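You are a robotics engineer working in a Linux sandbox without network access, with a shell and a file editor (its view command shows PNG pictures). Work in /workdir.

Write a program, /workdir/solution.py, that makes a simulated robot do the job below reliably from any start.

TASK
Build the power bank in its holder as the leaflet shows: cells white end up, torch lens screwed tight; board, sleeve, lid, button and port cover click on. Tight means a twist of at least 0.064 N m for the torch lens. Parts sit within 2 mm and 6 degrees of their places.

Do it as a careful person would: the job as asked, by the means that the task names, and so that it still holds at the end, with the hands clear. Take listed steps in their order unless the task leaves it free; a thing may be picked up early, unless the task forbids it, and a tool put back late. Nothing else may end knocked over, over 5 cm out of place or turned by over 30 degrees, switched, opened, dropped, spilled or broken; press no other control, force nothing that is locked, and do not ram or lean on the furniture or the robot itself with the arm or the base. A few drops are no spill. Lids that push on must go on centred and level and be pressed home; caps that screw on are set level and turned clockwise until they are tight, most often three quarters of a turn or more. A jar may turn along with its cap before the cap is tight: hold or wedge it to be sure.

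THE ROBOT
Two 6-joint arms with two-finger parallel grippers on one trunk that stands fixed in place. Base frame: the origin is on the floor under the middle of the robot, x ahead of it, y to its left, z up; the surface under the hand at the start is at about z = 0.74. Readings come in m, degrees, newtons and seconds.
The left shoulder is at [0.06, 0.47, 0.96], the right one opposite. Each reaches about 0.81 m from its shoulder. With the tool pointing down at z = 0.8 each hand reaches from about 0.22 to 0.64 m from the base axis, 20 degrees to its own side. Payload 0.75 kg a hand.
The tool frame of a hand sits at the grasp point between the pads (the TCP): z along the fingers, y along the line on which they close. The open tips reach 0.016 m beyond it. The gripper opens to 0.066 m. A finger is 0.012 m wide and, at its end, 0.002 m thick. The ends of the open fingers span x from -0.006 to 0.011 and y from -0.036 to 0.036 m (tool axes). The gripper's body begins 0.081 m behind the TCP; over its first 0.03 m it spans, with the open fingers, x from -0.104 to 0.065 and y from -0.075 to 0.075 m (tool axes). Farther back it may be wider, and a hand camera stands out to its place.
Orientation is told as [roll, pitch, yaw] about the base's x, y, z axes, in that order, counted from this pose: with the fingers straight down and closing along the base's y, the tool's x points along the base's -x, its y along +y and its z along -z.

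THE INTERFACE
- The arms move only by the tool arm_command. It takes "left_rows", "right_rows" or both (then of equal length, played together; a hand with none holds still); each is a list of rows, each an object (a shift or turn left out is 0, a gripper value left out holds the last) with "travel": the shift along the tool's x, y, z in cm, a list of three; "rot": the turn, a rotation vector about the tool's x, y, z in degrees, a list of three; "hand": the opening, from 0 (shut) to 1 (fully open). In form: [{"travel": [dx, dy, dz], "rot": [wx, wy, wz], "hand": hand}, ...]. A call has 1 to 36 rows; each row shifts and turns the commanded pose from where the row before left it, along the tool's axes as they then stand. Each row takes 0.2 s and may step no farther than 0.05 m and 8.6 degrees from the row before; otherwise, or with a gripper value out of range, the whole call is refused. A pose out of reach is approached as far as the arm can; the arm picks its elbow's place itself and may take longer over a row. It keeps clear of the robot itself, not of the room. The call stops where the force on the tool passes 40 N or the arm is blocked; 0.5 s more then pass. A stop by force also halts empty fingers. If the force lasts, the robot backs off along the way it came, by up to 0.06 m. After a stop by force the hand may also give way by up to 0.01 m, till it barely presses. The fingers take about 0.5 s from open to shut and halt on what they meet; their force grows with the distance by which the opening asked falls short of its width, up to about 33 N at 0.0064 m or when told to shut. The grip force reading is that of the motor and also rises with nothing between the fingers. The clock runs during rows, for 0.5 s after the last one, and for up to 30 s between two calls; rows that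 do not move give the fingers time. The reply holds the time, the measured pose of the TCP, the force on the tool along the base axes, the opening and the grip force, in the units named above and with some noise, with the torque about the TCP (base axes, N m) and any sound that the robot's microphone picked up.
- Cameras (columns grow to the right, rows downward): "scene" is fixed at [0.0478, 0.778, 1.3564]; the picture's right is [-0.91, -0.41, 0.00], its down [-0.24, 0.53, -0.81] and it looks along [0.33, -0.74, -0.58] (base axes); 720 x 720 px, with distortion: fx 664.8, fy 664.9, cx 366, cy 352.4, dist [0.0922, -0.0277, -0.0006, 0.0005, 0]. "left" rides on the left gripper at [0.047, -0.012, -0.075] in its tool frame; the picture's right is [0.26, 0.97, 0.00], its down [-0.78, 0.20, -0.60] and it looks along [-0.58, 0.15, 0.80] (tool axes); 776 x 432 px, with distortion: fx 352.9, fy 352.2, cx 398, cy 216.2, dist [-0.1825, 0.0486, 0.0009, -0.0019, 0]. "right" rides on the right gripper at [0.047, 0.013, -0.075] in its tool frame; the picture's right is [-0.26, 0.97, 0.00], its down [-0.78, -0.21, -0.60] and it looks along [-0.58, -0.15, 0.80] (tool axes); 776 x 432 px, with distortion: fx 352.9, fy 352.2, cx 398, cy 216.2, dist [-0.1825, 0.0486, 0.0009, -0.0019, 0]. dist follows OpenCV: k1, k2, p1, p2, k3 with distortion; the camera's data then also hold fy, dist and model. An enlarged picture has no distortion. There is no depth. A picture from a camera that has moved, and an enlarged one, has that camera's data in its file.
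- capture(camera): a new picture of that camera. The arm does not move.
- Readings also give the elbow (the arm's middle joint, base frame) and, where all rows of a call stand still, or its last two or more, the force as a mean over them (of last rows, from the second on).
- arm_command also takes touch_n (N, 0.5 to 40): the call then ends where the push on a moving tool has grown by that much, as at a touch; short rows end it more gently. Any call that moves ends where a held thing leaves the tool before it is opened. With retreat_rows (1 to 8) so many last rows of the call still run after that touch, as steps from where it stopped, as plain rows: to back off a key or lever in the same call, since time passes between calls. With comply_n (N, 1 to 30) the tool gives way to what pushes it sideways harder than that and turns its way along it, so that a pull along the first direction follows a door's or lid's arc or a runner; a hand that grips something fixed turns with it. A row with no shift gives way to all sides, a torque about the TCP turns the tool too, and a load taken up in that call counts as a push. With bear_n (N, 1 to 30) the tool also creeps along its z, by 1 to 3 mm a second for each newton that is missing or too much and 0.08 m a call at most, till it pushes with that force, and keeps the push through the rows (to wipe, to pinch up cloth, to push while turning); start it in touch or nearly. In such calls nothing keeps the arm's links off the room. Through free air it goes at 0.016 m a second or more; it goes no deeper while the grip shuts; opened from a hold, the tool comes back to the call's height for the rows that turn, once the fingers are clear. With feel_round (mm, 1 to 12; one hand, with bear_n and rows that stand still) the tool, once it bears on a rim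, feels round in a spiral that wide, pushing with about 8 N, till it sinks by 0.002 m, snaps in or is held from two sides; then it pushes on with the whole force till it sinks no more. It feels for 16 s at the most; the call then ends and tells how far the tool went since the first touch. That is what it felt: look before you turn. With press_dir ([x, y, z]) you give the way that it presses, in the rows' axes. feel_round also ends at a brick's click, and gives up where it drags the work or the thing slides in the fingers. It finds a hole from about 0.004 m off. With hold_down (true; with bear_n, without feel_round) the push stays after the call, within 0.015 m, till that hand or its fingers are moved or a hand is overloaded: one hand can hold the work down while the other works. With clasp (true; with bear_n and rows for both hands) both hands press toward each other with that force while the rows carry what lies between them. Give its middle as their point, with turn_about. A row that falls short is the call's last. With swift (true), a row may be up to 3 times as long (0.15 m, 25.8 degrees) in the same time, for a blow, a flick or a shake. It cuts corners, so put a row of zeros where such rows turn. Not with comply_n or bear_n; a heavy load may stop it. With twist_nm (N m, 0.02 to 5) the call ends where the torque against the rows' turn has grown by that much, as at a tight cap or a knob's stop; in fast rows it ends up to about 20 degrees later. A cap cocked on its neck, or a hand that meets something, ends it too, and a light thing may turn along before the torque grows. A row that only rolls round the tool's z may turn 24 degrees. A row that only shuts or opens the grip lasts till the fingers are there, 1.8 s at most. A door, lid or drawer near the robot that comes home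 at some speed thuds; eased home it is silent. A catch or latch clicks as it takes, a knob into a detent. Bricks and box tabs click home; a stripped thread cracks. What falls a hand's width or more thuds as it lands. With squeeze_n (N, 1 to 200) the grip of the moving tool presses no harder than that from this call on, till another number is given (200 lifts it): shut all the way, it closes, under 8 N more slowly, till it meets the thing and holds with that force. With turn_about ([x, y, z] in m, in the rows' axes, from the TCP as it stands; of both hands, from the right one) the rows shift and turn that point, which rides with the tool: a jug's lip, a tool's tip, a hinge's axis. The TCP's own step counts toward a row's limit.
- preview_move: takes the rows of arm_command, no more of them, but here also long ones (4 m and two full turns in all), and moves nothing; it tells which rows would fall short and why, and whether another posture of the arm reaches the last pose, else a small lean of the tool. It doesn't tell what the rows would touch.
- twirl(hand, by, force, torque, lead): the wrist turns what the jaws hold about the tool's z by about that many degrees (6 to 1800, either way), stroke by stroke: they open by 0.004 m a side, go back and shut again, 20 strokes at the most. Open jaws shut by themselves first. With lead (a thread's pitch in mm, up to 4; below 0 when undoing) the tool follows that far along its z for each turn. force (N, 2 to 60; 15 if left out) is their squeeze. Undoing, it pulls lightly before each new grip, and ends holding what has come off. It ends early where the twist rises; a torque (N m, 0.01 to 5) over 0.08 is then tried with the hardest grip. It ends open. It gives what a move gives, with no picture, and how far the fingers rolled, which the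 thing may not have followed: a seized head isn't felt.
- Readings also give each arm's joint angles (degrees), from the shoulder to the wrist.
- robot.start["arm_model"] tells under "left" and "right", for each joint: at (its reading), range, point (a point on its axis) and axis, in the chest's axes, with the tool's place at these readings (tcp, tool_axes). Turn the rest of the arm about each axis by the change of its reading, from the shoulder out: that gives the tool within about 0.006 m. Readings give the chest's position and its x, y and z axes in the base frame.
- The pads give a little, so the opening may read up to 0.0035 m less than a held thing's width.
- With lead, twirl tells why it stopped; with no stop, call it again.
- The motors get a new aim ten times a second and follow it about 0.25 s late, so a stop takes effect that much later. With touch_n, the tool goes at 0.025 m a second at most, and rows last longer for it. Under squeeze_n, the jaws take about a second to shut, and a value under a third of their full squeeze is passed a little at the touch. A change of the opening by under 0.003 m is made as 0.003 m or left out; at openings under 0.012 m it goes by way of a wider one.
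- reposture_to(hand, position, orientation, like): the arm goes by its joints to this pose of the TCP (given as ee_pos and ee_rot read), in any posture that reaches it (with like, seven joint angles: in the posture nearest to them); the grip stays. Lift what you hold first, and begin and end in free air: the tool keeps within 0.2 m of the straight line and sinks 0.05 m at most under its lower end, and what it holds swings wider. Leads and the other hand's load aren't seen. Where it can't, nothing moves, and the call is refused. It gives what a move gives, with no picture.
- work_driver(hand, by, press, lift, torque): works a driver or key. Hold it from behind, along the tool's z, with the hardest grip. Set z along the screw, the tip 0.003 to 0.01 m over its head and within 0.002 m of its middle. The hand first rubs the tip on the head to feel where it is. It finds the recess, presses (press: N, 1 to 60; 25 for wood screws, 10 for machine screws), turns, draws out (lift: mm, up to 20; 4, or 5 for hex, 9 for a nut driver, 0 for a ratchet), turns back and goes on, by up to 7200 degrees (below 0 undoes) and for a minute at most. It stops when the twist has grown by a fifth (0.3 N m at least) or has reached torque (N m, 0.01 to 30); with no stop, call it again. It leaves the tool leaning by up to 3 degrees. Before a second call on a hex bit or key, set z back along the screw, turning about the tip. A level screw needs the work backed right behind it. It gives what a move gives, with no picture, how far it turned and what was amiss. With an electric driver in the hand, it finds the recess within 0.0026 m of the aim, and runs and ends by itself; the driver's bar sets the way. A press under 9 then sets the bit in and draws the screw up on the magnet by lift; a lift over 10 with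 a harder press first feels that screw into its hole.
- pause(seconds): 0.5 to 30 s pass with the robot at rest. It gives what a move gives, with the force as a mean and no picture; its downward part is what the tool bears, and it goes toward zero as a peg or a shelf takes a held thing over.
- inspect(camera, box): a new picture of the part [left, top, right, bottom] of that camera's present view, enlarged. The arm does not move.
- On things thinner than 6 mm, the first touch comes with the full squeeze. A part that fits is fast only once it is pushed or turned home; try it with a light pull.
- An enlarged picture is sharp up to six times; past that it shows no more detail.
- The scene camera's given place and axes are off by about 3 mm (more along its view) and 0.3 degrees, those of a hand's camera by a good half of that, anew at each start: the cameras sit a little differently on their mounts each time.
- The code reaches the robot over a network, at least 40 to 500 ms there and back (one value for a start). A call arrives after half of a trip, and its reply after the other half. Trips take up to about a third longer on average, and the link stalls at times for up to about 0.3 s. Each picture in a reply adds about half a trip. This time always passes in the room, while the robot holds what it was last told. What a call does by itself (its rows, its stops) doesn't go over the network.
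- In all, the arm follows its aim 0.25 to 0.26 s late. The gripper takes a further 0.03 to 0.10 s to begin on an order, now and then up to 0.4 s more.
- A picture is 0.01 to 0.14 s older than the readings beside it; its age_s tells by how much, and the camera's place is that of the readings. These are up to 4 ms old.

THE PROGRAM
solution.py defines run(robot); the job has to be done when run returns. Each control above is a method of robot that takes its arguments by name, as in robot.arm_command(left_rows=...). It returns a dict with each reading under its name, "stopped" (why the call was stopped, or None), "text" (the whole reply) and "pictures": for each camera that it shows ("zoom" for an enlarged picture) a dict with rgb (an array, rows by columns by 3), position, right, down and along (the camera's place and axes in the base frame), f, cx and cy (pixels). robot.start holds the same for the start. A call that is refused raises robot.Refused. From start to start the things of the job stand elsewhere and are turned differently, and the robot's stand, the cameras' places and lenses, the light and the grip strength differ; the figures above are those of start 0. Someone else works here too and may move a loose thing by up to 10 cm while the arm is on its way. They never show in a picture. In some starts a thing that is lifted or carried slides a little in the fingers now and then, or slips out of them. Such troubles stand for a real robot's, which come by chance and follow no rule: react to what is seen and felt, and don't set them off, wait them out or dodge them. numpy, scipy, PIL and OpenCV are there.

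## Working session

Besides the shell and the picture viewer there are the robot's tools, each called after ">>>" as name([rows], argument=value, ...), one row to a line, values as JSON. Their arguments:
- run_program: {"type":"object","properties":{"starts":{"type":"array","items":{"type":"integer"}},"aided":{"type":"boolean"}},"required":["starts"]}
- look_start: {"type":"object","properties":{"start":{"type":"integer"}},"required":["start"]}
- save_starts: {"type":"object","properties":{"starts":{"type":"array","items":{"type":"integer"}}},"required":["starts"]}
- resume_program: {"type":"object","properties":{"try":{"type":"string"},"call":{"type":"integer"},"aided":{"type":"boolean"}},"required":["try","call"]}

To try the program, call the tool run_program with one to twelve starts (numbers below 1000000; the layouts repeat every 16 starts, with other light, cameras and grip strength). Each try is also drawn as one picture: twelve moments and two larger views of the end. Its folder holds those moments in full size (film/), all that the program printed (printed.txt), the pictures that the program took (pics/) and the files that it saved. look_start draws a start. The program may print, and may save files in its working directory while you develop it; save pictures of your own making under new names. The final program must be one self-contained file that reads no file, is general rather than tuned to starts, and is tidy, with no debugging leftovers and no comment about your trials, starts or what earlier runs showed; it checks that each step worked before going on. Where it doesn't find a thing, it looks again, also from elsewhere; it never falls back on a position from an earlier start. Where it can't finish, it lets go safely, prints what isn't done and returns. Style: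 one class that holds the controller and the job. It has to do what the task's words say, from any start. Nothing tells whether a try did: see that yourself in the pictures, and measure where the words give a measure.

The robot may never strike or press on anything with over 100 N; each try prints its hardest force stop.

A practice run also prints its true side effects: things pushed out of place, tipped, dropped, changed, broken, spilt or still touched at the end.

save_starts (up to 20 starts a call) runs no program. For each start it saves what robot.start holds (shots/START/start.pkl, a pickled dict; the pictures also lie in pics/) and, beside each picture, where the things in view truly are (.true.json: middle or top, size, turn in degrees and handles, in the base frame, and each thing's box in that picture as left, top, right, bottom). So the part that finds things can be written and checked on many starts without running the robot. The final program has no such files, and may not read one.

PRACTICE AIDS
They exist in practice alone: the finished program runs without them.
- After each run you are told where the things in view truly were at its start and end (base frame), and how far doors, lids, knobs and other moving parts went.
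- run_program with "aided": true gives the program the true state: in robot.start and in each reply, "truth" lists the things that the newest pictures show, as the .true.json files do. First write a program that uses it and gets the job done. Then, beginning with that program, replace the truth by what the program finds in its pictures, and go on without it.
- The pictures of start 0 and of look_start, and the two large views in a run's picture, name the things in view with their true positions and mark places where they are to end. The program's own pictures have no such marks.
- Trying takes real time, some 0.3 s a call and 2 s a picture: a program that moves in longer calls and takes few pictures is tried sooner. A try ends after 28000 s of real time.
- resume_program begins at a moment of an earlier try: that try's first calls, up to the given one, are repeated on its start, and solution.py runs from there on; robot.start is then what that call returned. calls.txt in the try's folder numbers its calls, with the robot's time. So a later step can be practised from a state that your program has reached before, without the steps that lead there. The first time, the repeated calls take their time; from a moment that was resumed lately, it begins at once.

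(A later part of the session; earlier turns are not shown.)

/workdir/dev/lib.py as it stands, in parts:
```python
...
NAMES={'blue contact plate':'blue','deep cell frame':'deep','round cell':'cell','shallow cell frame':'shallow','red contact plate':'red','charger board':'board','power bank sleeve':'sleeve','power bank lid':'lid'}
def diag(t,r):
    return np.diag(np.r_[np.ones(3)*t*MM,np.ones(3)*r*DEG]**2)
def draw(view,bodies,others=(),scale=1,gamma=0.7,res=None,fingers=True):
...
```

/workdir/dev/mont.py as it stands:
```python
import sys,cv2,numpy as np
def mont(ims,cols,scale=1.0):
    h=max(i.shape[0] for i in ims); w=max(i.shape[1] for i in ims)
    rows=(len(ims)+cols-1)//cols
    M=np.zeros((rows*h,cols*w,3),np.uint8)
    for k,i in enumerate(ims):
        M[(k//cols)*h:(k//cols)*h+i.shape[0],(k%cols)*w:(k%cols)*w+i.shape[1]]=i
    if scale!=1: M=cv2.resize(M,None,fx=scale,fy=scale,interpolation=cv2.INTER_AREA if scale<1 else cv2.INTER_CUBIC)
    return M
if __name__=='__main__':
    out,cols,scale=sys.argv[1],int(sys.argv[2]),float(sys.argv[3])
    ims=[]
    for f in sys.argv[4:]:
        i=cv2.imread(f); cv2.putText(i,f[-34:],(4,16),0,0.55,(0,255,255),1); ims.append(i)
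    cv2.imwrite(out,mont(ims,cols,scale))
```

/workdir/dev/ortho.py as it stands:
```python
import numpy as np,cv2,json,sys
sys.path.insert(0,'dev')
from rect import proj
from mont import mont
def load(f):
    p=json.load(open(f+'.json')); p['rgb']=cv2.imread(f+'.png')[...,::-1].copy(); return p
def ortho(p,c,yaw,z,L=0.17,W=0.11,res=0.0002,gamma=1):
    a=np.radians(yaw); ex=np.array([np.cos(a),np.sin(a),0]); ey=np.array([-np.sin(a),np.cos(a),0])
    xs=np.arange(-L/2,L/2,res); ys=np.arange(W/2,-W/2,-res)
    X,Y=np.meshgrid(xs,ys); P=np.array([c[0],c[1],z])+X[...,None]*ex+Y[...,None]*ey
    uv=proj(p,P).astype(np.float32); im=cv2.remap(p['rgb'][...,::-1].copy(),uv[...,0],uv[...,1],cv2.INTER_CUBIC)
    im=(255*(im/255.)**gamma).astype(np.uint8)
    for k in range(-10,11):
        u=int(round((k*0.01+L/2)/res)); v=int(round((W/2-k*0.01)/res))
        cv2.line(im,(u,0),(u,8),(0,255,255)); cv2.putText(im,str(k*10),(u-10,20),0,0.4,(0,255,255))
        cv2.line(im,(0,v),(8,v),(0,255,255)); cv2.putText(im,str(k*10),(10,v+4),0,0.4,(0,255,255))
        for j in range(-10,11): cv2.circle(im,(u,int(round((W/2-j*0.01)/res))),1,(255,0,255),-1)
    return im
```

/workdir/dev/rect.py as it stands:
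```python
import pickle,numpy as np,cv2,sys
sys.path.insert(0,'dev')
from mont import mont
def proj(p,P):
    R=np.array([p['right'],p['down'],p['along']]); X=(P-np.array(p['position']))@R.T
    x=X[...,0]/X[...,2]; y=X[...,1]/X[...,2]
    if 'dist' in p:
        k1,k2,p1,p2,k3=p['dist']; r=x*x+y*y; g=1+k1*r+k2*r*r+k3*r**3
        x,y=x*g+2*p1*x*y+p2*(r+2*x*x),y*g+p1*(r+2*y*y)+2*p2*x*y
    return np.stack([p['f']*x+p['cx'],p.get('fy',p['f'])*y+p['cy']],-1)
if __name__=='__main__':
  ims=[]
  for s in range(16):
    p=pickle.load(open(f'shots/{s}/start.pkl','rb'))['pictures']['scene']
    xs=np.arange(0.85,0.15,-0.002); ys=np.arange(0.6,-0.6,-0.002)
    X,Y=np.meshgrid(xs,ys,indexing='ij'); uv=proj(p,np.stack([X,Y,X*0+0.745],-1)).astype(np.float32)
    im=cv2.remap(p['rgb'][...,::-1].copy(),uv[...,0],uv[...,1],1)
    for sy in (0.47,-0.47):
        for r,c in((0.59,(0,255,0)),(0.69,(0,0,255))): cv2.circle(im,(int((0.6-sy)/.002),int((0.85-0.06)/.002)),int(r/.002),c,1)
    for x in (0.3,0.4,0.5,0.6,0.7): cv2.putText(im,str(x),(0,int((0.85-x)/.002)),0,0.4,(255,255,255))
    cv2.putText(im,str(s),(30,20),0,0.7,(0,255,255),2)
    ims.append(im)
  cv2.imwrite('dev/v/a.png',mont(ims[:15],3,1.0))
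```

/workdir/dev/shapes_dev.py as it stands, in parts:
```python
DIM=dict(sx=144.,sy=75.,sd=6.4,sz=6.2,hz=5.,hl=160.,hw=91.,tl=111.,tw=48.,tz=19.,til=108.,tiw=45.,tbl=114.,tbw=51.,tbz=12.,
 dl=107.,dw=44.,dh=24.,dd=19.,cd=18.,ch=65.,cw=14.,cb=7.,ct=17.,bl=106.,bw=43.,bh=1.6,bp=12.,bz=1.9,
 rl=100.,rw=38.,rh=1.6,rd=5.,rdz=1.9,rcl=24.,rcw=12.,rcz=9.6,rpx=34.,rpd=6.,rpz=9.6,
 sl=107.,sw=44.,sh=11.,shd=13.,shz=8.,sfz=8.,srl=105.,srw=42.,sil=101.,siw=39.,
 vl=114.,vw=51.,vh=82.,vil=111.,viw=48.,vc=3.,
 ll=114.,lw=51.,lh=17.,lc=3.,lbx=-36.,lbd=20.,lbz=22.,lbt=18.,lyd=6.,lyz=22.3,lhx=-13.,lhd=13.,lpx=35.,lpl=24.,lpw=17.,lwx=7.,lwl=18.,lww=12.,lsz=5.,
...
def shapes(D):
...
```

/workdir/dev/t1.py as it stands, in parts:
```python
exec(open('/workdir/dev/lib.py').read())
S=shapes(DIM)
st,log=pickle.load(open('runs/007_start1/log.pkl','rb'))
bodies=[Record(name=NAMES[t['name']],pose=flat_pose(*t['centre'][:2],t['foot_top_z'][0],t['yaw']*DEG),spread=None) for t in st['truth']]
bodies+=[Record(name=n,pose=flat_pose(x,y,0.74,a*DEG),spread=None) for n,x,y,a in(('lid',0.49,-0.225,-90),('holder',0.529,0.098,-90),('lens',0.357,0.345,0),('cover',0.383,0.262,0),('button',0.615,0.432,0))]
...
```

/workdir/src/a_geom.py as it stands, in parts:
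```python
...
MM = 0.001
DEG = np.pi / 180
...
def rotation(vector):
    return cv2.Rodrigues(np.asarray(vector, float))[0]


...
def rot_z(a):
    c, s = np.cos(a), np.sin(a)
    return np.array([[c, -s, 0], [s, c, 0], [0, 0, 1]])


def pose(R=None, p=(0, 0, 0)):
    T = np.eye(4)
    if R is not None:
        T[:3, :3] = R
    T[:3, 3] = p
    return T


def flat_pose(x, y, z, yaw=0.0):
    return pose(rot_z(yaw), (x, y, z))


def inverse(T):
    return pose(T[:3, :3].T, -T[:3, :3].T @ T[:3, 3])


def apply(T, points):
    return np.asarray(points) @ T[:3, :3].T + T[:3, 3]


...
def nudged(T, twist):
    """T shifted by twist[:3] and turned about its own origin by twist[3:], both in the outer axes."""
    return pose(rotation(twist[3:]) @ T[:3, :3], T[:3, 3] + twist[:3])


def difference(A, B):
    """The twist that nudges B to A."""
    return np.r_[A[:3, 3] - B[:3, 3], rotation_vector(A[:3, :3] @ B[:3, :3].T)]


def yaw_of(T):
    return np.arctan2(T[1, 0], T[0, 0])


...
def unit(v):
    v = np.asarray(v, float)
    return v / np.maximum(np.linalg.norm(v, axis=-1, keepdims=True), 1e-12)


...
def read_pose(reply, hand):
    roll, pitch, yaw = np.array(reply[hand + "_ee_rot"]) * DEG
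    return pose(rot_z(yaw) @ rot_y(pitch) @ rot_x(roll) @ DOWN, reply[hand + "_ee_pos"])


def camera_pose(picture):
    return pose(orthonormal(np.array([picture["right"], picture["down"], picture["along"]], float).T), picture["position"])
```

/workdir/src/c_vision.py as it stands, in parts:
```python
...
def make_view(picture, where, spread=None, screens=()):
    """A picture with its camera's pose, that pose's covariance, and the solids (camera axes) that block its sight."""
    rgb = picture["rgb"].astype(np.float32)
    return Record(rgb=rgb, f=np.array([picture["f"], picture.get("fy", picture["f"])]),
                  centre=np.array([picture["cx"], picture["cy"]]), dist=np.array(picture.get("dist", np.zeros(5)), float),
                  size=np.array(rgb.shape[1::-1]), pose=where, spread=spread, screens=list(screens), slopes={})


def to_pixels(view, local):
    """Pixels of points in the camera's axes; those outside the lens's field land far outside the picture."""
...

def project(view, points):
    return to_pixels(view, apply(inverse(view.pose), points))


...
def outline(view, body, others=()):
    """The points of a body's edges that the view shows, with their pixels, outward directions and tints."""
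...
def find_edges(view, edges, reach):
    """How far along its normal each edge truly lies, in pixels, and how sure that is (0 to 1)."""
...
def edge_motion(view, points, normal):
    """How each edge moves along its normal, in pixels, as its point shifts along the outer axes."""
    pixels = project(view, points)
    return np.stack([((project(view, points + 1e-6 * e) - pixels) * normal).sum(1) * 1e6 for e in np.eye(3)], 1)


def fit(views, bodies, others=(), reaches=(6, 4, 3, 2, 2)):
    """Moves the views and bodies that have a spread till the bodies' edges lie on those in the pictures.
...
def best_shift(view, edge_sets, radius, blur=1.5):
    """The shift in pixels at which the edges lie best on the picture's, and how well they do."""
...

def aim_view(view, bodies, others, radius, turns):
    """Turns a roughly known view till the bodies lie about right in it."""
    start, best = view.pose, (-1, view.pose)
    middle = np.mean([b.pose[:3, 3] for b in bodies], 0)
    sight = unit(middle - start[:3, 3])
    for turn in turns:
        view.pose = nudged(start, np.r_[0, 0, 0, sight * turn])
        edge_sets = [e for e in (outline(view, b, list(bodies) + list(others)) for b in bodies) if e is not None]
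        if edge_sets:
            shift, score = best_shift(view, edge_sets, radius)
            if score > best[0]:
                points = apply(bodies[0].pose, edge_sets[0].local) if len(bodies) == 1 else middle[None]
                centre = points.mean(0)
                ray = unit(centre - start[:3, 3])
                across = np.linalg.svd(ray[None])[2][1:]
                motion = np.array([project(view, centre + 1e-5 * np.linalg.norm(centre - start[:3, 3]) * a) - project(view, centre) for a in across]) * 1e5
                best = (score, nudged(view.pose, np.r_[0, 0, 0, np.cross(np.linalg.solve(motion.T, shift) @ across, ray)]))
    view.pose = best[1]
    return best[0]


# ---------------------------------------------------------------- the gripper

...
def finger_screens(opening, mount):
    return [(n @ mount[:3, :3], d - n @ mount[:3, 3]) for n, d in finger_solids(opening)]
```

View /workdir/dev/v/a.png

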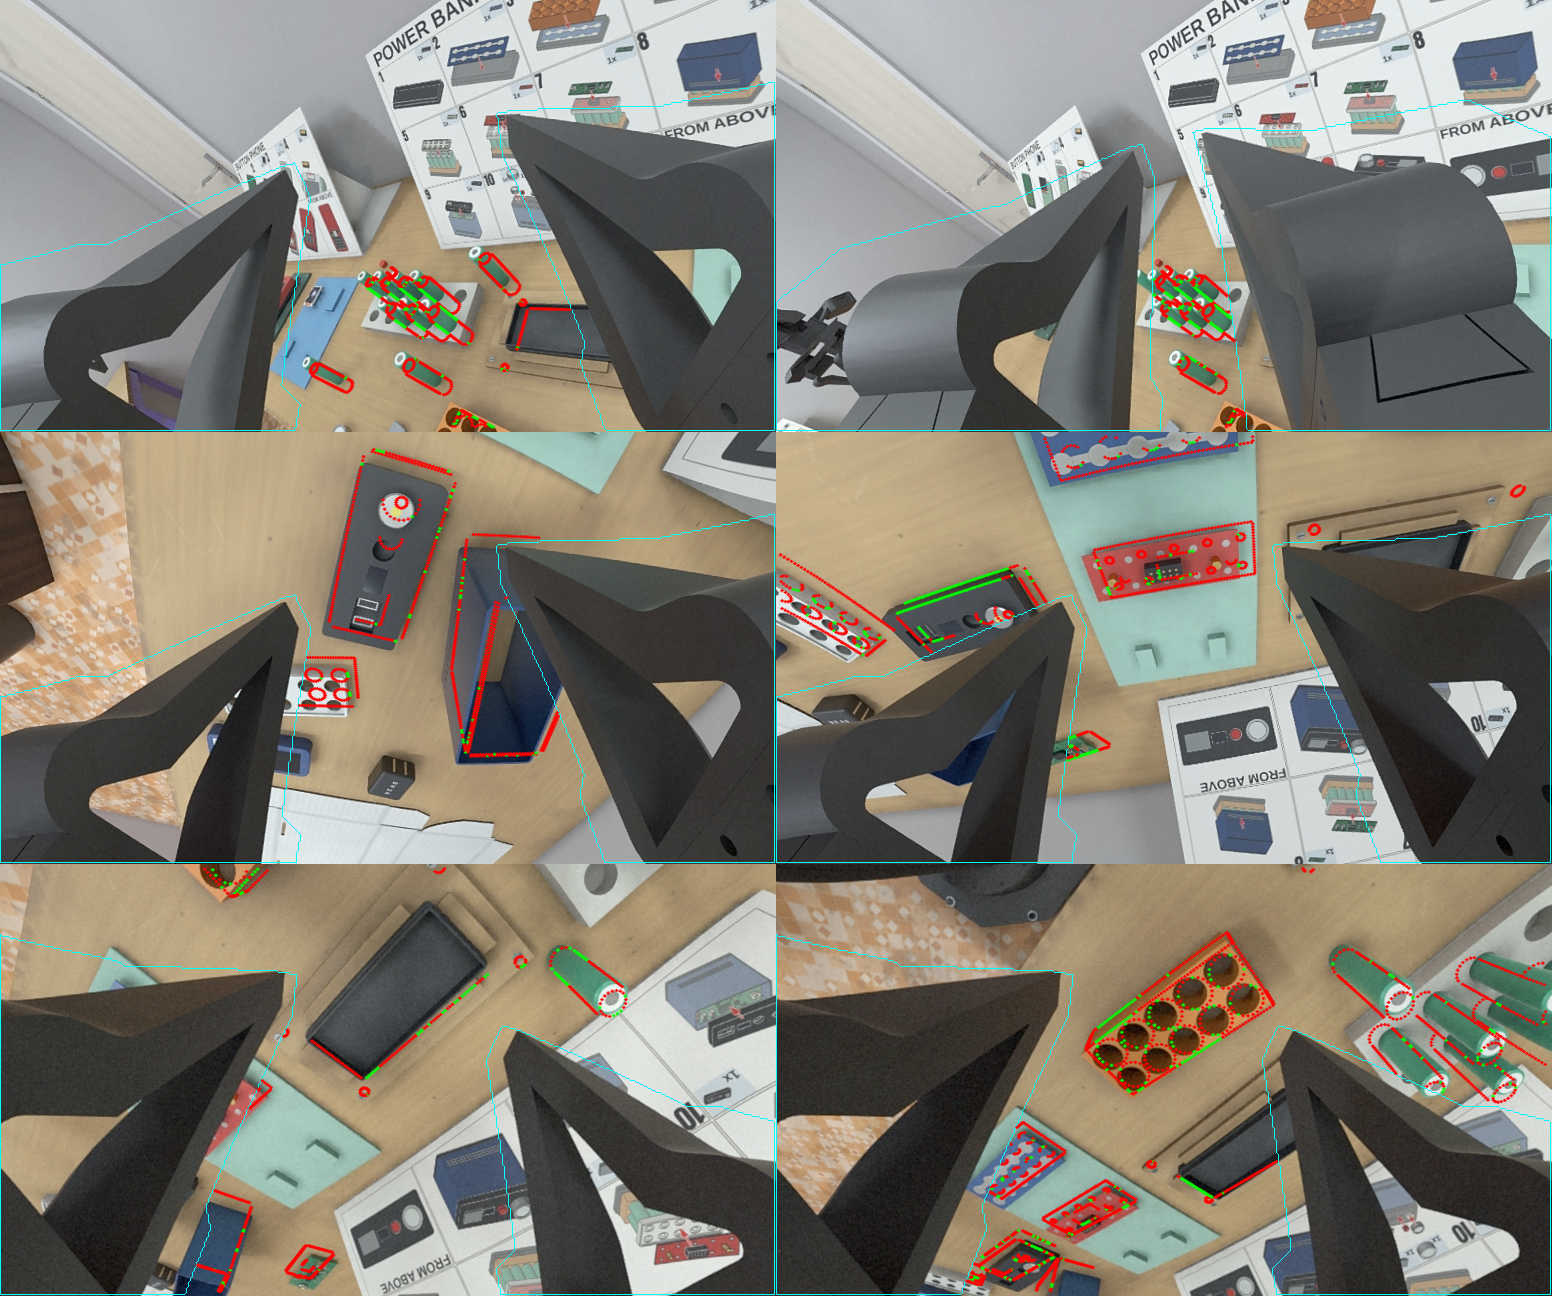

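```bash
cd /workdir; cat > dev/ba.py <<'E'
exec(open('/workdir/dev/lib.py').read())
def sample_pts(shape,eye):
    out={}
    for k,p in enumerate(shape):
        if p.kind=='edge': out[k]=p.point
        elif p.kind=='flank': out[k]=(p.axis,p.radius)
    return out
def ba(views,bodies,D,keys,reaches,D0=None,sig=1.0,verbose=True):
    D0=D0 or dict(D)
    nodes=[n for n in views+bodies if n.spread is not None]; slot={id(n):6*k for k,n in enumerate(nodes)}; N=6*len(nodes); size=N+len(keys)
    for n in nodes:
        if not hasattr(n,'prior'): n.prior=n.pose.copy()
    for reach in reaches:
        S=shapes(D); dS=[shapes({**D,k:D[k]+1e-3}) for k in keys]
        dep={n:[(j,d[n]) for j,d in enumerate(dS) if any((not np.allclose(a.point,b.point,atol=1e-9,rtol=0)) if a.kind=='edge' else (a.kind=='flank' and (a.radius!=b.radius or not np.allclose(a.axis,b.axis,atol=1e-9,rtol=0))) for a,b in zip(S[n],d[n]))] for n in S}
        for b in bodies: b.shape=S[b.name]
        H=np.zeros((size,size)); g=np.zeros(size); allr=[]
        for v in views:
            for b in bodies:
                e=outline(v,b,bodies)
                if e is None: continue
                rr=reach*max(1,(v.f[0]/np.linalg.norm(v.pose[:3,3]-b.pose[:3,3])/2500)**0.5)
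                off,sure=find_edges(v,e,rr); pts=apply(b.pose,e.local); mo=edge_motion(v,pts,e.normal)
                w=sure/(1+(off/(0.4*rr))**2)**2/0.7**2; allr.append(off[sure>0.3])
                cols=[];J=[]
                for node,sg in((v,-1),(b,1)):
                    if node.spread is not None: cols+=list(range(slot[id(node)],slot[id(node)]+6)); J.append(sg*np.c_[mo,np.cross(pts-node.pose[:3,3],mo)])
                ml=mo@b.pose[:3,:3]
                for j,sh in dep[b.name]:
                    d=np.zeros((len(pts),3))
                    for k in np.unique(e.piece):
                        m=e.piece==k; a,c=b.shape[k],sh[k]
                        d[m]=(c.point-a.point)[e.row[m]] if a.kind=='edge' else (c.axis-a.axis)[e.row[m]]+(c.radius-a.radius)*e.out[m]
                    cols.append(N+j); J.append(((d*ml).sum(1)/1e-3)[:,None])
                if not J: continue
                J=np.hstack(J); H[np.ix_(cols,cols)]+=(J*w[:,None]).T@J; g[cols]+=J.T@(w*off)
        for n in nodes:
            k=slot[id(n)]; I=np.linalg.inv(n.spread); H[k:k+6,k:k+6]+=I; g[k:k+6]+=I@difference(n.prior,n.pose)
        for j,k in enumerate(keys): H[N+j,N+j]+=1/sig**2; g[N+j]+=(D0[k]-D[k])/sig**2
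        st=np.linalg.solve(H,g)*1.3
        for n in nodes: n.pose=nudged(n.pose,st[slot[id(n)]:slot[id(n)]+6])
        for j,k in enumerate(keys): D[k]+=st[N+j]
        a=np.abs(np.concatenate(allr))
        if verbose: print(reach,len(a),np.median(a).round(3),(a<1).mean().round(3),flush=True)
    sd=np.sqrt(np.diag(np.linalg.inv(H)))[N:]
    if keys: print(' '.join('%s=%.2f(%.2f)'%(k,D[k],s) for k,s in zip(keys,sd)))
    return H,slot
def flat(t,r,z=0.05,tl=0.05): return np.diag(np.r_[t*MM,t*MM,z*MM,tl*DEG,tl*DEG,r*DEG]**2)
def truth_bodies(truth,S):
    B=[Record(name=NAMES[t['name']],pose=flat_pose(*t['centre'][:2],t['foot_top_z'][0],t['yaw']*DEG),spread=flat(0.4,0.4,0.02 if t['foot_top_z'][0]==0.74 else 0.4)) for t in truth]
    for b in B: b.shape=S[b.name]
    return B
E
cat > dev/t2.py <<'E'
exec(open('/workdir/dev/ba.py').read())
from ortho import load
D=dict(DIM); S=shapes(D)
st,log=pickle.load(open('runs/007_start1/log.pkl','rb'))
bodies=truth_bodies(st['truth'],S)
bodies+=[Record(name=n,pose=flat_pose(x,y,0.74,a*DEG),spread=flat(s,s*2),shape=S[n]) for n,x,y,a,s in(('lid',0.49,-0.225,-90,0.4),('holder',0.529,0.098,-90,3))]
P=[l for l in log if l[0]=='pic']
views=[]
for i,l in enumerate(P):
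    if i<14: continue
    h=l[1]; p=l[3]; M=inverse(read_pose(st,h))@camera_pose(st['pictures'][h])
    v=make_view(p,camera_pose(p),diag(8,3),finger_screens(l[4][h+'_width'],M)); v.i=i; v.h=h; v.read=l[4]; v.nom=v.pose.copy(); v.tag=p['tag']; v.M=M
    if l[2] is None:
        sc=aim_view(v,bodies,[],25,np.arange(-4,4.1,1)*DEG); v.slopes={}
    else: v.pose=views[-1].pose.copy()
    sp=[b.spread for b in bodies]
    for b in bodies: b.spread=None
    r=fit([v],bodies,reaches=(8,6,4,3,2))
    for b,s in zip(bodies,sp): b.spread=s
    n=sum(r.count.values()); v.share=sum(r.count[k]*r.share[k] for k in r.count)/max(n,1)
    print(i,v.tag,round(float(sc),2),n,round(v.share,2),(difference(v.pose,v.nom)*np.r_[[1000]*3,[1/DEG]*3]).round(1))
    views.append(v)
pickle.dump((views,bodies),open('dev/v/t2.pkl','wb'))
E
time python3 dev/t2.py | awk 'NR%2==1'
```

```text
14 lid 0.55 680 0.1 [ 1.9 -1.6 -3.7 -0.4 -3.5  2.1]
16 lid 0.56 1373 0.35 [-0.6 -8.1  3.6  1.9 -0.5  1.3]
18 lid 0.59 1430 0.86 [-3.6  0.4  0.1  1.8 -0.9  1. ]
20 lid 0.59 934 0.87 [-1.2 -2.2 -1.1  2.  -0.9  1.1]Traceback (most recent call last):
  File "/workdir/dev/t2.py", line 14, in <module>
    sc=aim_view(v,bodies,[],25,np.arange(-4,4.1,1)*DEG); v.slopes={}
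  File "src/c_vision.py", line 231, in aim_view
    best = (score, nudged(view.pose, np.r_[0, 0, 0, np.cross(np.linalg.solve(motion.T, shift) @ across, ray)]))
                                                             ~~~~~~~~~~~~~~~^^^^^^^^^^^^^^^^^
    r = gufunc(a, b, signature=signature)
    raise LinAlgError("Singular matrix")
numpy.linalg.LinAlgError: Singular matrix

real	0m2.546s
user	0m2.483s
sys	0m0.163s
```

```bash
cd /workdir; python3 - <<'E'
s=open('src/c_vision.py').read()
a=s.index('def aim_view'); b=s.index('# ---------------------------------------------------------------- the gripper')
s=s[:a]+'''def aim_view(view, bodies, others, radius, turns):
    """Turns a roughly known view till the bodies lie about right in it."""
    start, best = view.pose, (-1, view.pose)
    for turn in turns:
        view.pose = start @ pose(rot_z(turn))
        edge_sets = [e for e in (outline(view, b, list(bodies) + list(others)) for b in bodies) if e is not None]
        if edge_sets:
            shift, score = best_shift(view, edge_sets, radius)
            if score > best[0]:
                middle = np.vstack([e.pixels for e in edge_sets]).mean(0)
                seen, meant = to_rays(view, np.array([middle + shift, middle]))
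                best = (score, view.pose @ pose(rotation(np.cross(seen, meant))))
    view.pose = best[1]
    return best[0]


'''+s[b:]
s=s.replace('''def project(view, points):''','''def to_rays(view, pixels):
    """The directions of pixels in the camera's axes."""
    rays = np.concatenate([(pixels - view.centre) / view.f, np.ones(pixels.shape[:-1] + (1,))], -1)
    for _ in range(12):
        rays[..., :2] += (pixels - to_pixels(view, rays)) / view.f
    return unit(rays)


def project(view, points):''')
open('src/c_vision.py','w').write(s)
E
time python3 dev/t2.py | awk 'NR%2==1'
```

```text
14 lid 0.52 708 0.81 [-2.6 -0.5  3.4  2.3 -0.7  1.6]
16 lid 0.52 1378 0.84 [-2.6 -1.1  0.5  2.6 -1.   1. ]
18 lid 0.59 1430 0.86 [-3.6  0.4  0.1  1.8 -0.9  1. ]
20 lid 0.59 934 0.87 [-1.2 -2.2 -1.1  2.  -0.9  1.1]
22 shallow 0.65 519 0.96 [-0.3 -1.6  2.3  2.6 -0.6  0.8]
24 shallow 0.68 569 0.94 [-6.8 -1.2 -1.5  2.3 -2.2  0.7]
26 shallow 0.65 680 0.89 [-4.7 -1.8 -3.   1.9 -1.6  1.1]
28 shallow 0.6 1611 0.88 [-2.5 -2.3 -1.9  1.6 -1.4  0.8]
30 sleeve 0.58 803 0.9 [-2.3  0.3  3.6  2.1 -0.8  1.7]
32 sleeve 0.62 780 0.83 [-3.  -1.4  1.2  2.1 -0.8  1.3]
34 sleeve 0.7 589 0.92 [ 0.3 -1.9 -0.5  1.6 -0.8  1.6]
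36 red 0.52 896 0.88 [-3.7 -2.   3.4  2.3  0.   1.6]
38 red 0.5 1299 0.81 [-0.7 -2.   0.5  2.2 -0.   1.4]
40 blue 0.55 1485 0.9 [-3.7 -0.   6.2  2.6 -0.1  1.5]
42 blue 0.58 726 0.91 [-3.4 -1.2  2.1  2.9 -0.4  1. ]
44 blue 0.48 1094 0.92 [-3.9 -0.4  1.6  2.1  0.1  1.4]
46 blue 0.54 1546 0.81 [-1.4 -0.6  0.7  2.1  0.   1.2]
48 lens 0.51 1504 0.88 [ 4.1 -1.3 -3.1  1.2  0.4 -2.1]
50 lens 0.57 347 0.67 [ 2.8  0.1 -2.3  0.9  0.7 -1.8]
52 lens 0.58 591 0.8 [ 4.4 -0.2 -2.7  1.6  0.2 -1.7]
54 lens 0.65 212 0.91 [ 1.7  3.  -3.   1.   0.6 -2.1]
56 cover 0.54 1616 0.87 [ 4.  -1.  -2.9  1.3  0.1 -2. ]
58 cover 0.63 609 0.74 [ 3.6  1.  -2.5  1.1  0.8 -2. ]
60 cover 0.54 864 0.82 [ 4.9  2.  -2.2  1.6  0.1 -2. ]
62 cover 0.59 416 0.86 [ 0.4  2.4 -2.6  1.   0.  -1.9]
64 button 0.84 0 0.0 [ 0.   0.   0.   2.4 -0.3 -1.8]
66 button 0.66 260 0.7 [ 3.7 -1.4 -1.2  2.   1.2 -1.6]
68 button 0.73 140 0.79 [ 0.4 -0.2 -1.4  1.2  0.3 -1.6]
70 holder 0.49 583 0.68 [ 3.6 -2.2 -2.2  1.7  0.  -1.4]
72 holder 0.45 660 0.56 [ 1.7  0.6 -1.9  1.4 -0.8 -1.7]
74 deep 0.52 1859 0.82 [ 4.  -0.9 -2.6  1.3 -0.1 -1.9]
76 deep 0.6 720 0.82 [-0.6  1.1 -4.1  1.  -0.8 -1.7]
78 deep 0.52 994 0.85 [ 3.2  1.1 -3.5  1.5 -0.8 -1.7]
80 deep 0.52 1127 0.84 [ 1.3  0.8 -4.4  1.6 -0.3 -1.6]
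real	0m19.611s
user	0m18.584s
sys	0m1.112s
```

```bash
cd /workdir; cat > dev/t3.py <<'E'
exec(open('/workdir/dev/ba.py').read())
from ortho import load
D=dict(DIM); S=shapes(D)
views,bodies=pickle.load(open('dev/v/t2.pkl','rb'))
views=[v for v in views if v.share>0.3]
for v in views: v.prior=v.nom
for k in (13,14,15,16,17,18,19,20,22):
    p=load('runs/003_start1/pics/%03d_zoom'%k); v=make_view(p,camera_pose(p),diag(3,0.3)); v.tag='scene';v.i=100+k; v.h='scene'
    if k==13: v.pose=nudged(v.pose,np.zeros(6))
    if k in(13,14): aim_view(v,bodies,[],40,[0]); 
    else: v.pose=views[-1].pose.copy()
    v.slopes={}; v.prior=camera_pose(p); views.append(v)
for n,x,y in (('lens',0.357,0.345),('cover',0.383,0.262),('button',0.615,0.432)):
    v=[v for v in views if v.tag==n and v.f[0]<400][0]; best=(-1,)
    for a in (range(0,180,5) if n=='cover' else [0]):
        b=Record(name=n,pose=flat_pose(x,y,0.74,a*DEG),shape=S[n],spread=flat(10,10 if n=='cover' else 0.1,0.02))
        sh,sc=best_shift(v,[outline(v,b)],30)
        if sc>best[0]: best=(sc,sh,b)
    sc,sh,b=best; c=b.pose[:3,3]+[0,0,0.008]; ray=v.pose[:3,:3]@to_rays(v,(project(v,c)+sh)[None])[0]
    b.pose[:2,3]=(v.pose[:3,3]+ray*(c[2]-v.pose[2,3])/ray[2])[:2]; bodies.append(b); print(n,sc,b.pose[:3,3],yaw_of(b.pose)/DEG); v.slopes={}
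keys=[k for k in D if k not in('hl','hw','til','tiw','tbl','tbw','tbz','cb','sfz','sil','siw','lc','lbt','lwx','lwl','lww','oc','ut','vc','dl')]
ba(views,bodies,D,[],(6,4),DIM)
ba(views,bodies,D,keys,(5,5,4,4,3,3,3,2,2,2,2),DIM,sig=2.0)
pickle.dump((views,bodies,D),open('dev/v/t3.pkl','wb'))
for b in bodies: print(b.name,(b.pose[:3,3]*1000).round(1),round(yaw_of(b.pose)/DEG,2),end='; ')
E
time python3 dev/t3.py; cat > dev/t4.py <<'E'
exec(open('/workdir/dev/ba.py').read())
views,bodies,D=pickle.load(open('dev/v/t3.pkl','rb'))
V={v.i:v for v in views}
cv2.imwrite('dev/v/a.png',mont([draw(V[int(i)],bodies,fingers=False)[:,130:640][-436:] if int(i)<100 else draw(V[int(i)],bodies,fingers=False)[140:576,100:610] for i in sys.argv[1:]],3,1.2))
E
python3 dev/t4.py 21 23 33 71 37 49 113 117 118
```

```text
lens 0.76785636 [0.354 0.348 0.74 ] 0.0
cover 0.8728331 [0.383 0.263 0.74 ] 165.0
button 0.90131795 [0.618 0.433 0.74 ] 0.0
6 49678 0.404 0.78
4 49432 0.306 0.875
5 49686 0.289 0.874
5 49968 0.169 0.926
4 50467 0.159 0.932
4 50459 0.153 0.933
3 50258 0.152 0.94
3 50241 0.146 0.939
3 50233 0.146 0.939
2 49952 0.145 0.944
2 49954 0.135 0.943
2 49963 0.134 0.942
2 49961 0.133 0.942
sx=143.98(0.05) sy=73.93(0.06) sd=5.67(0.05) sz=6.84(0.08) hz=6.19(0.08) tl=110.85(0.12) tw=47.82(0.12) tz=17.45(0.09) dw=44.05(0.02) dh=23.98(0.03) dd=18.86(0.01) cd=17.70(0.01) ch=64.46(0.05) cw=14.47(0.02) ct=17.65(0.04) bl=106.15(0.06) bw=43.20(0.05) bh=0.32(0.08) bp=11.91(0.02) bz=0.88(0.05) rl=99.82(0.05) rw=37.82(0.04) rh=0.99(0.06) rd=5.02(0.02) rdz=1.15(0.04) rcl=23.27(0.08) rcw=11.35(0.05) rcz=9.23(0.05) rpx=34.01(0.04) rpd=5.72(0.10) rpz=9.17(0.08) sl=106.78(0.09) sw=43.85(0.06) sh=11.32(0.08) shd=12.82(0.02) shz=9.28(0.06) srl=105.80(0.07) srw=43.43(0.08) vl=114.09(0.04) vw=51.37(0.03) vh=82.04(0.04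) vil=110.85(0.05) viw=47.81(0.03) ll=114.38(0.05) lw=51.43(0.02) lh=15.99(0.06) lbx=-38.00(0.03) lbd=18.17(0.08) lbz=22.54(0.09) lyd=5.91(0.04) lyz=22.11(0.07) lhx=-11.98(0.04) lhd=13.58(0.05) lpx=35.01(0.04) lpl=24.70(0.07) lpw=16.67(0.06) lsz=3.48(0.07) ol=95.87(0.10) ow=37.37(0.06) oh=5.71(0.12) obx=-37.81(0.16) obd=13.46(0.51) obz=10.04(0.35) oyd=4.95(0.19) oyz=10.80(0.17) ocl=21.70(0.46) ocw=8.36(0.21) ocz=12.25(0.21) ocx=-1.79(0.23) nd=27.09(0.03) nh=11.94(0.08) ng=20.31(0.03) kl=28.05(0.04) kw=20.19(0.05) kh=8.30(0.07) kt=3.12(0.09) ud=12.81(0.09) uh=9.03(0.23)
blue [401.3 -59.6 751.6] -94.17; deep [406.9 142.3 740. ] -98.01; cell [556.8 377.1 744. ] -90.0; cell [556.9 341.  743.9] -90.0; cell [556.9 305.1 744. ] -90.0; cell [557.  269.1 744. ] -90.0; cell [588.1 191.8 740. ] 165.0; cell [419.2 412.5 740. ] 161.0; cell [457.7 240.8 740. ] -157.0; cell [519.  305.1 744. ] -90.0; cell [519.  269.1 744. ] -90.0; cell [519.1 233.  744. ] -90.0; shallow [ 442.5 -353.4  740. ] 14.86; red [489.  -66.  751.4] -94.18; board [ 708.8 -255.5  740. ] 105.54; sleeve [ 575.9 -250.3  740. ] -75.43; lid [ 490.2 -225.   740. ] -90.0; holder [528. 100. 740.] -89.98; lens [353.8 348.2 740. ] 0.0; cover [382.7 263.3 740. ] 165.02; button [618.8 432.6 740. ] 0.0; 
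real	0m28.210s
user	0m27.893s
sys	0m0.620s
```

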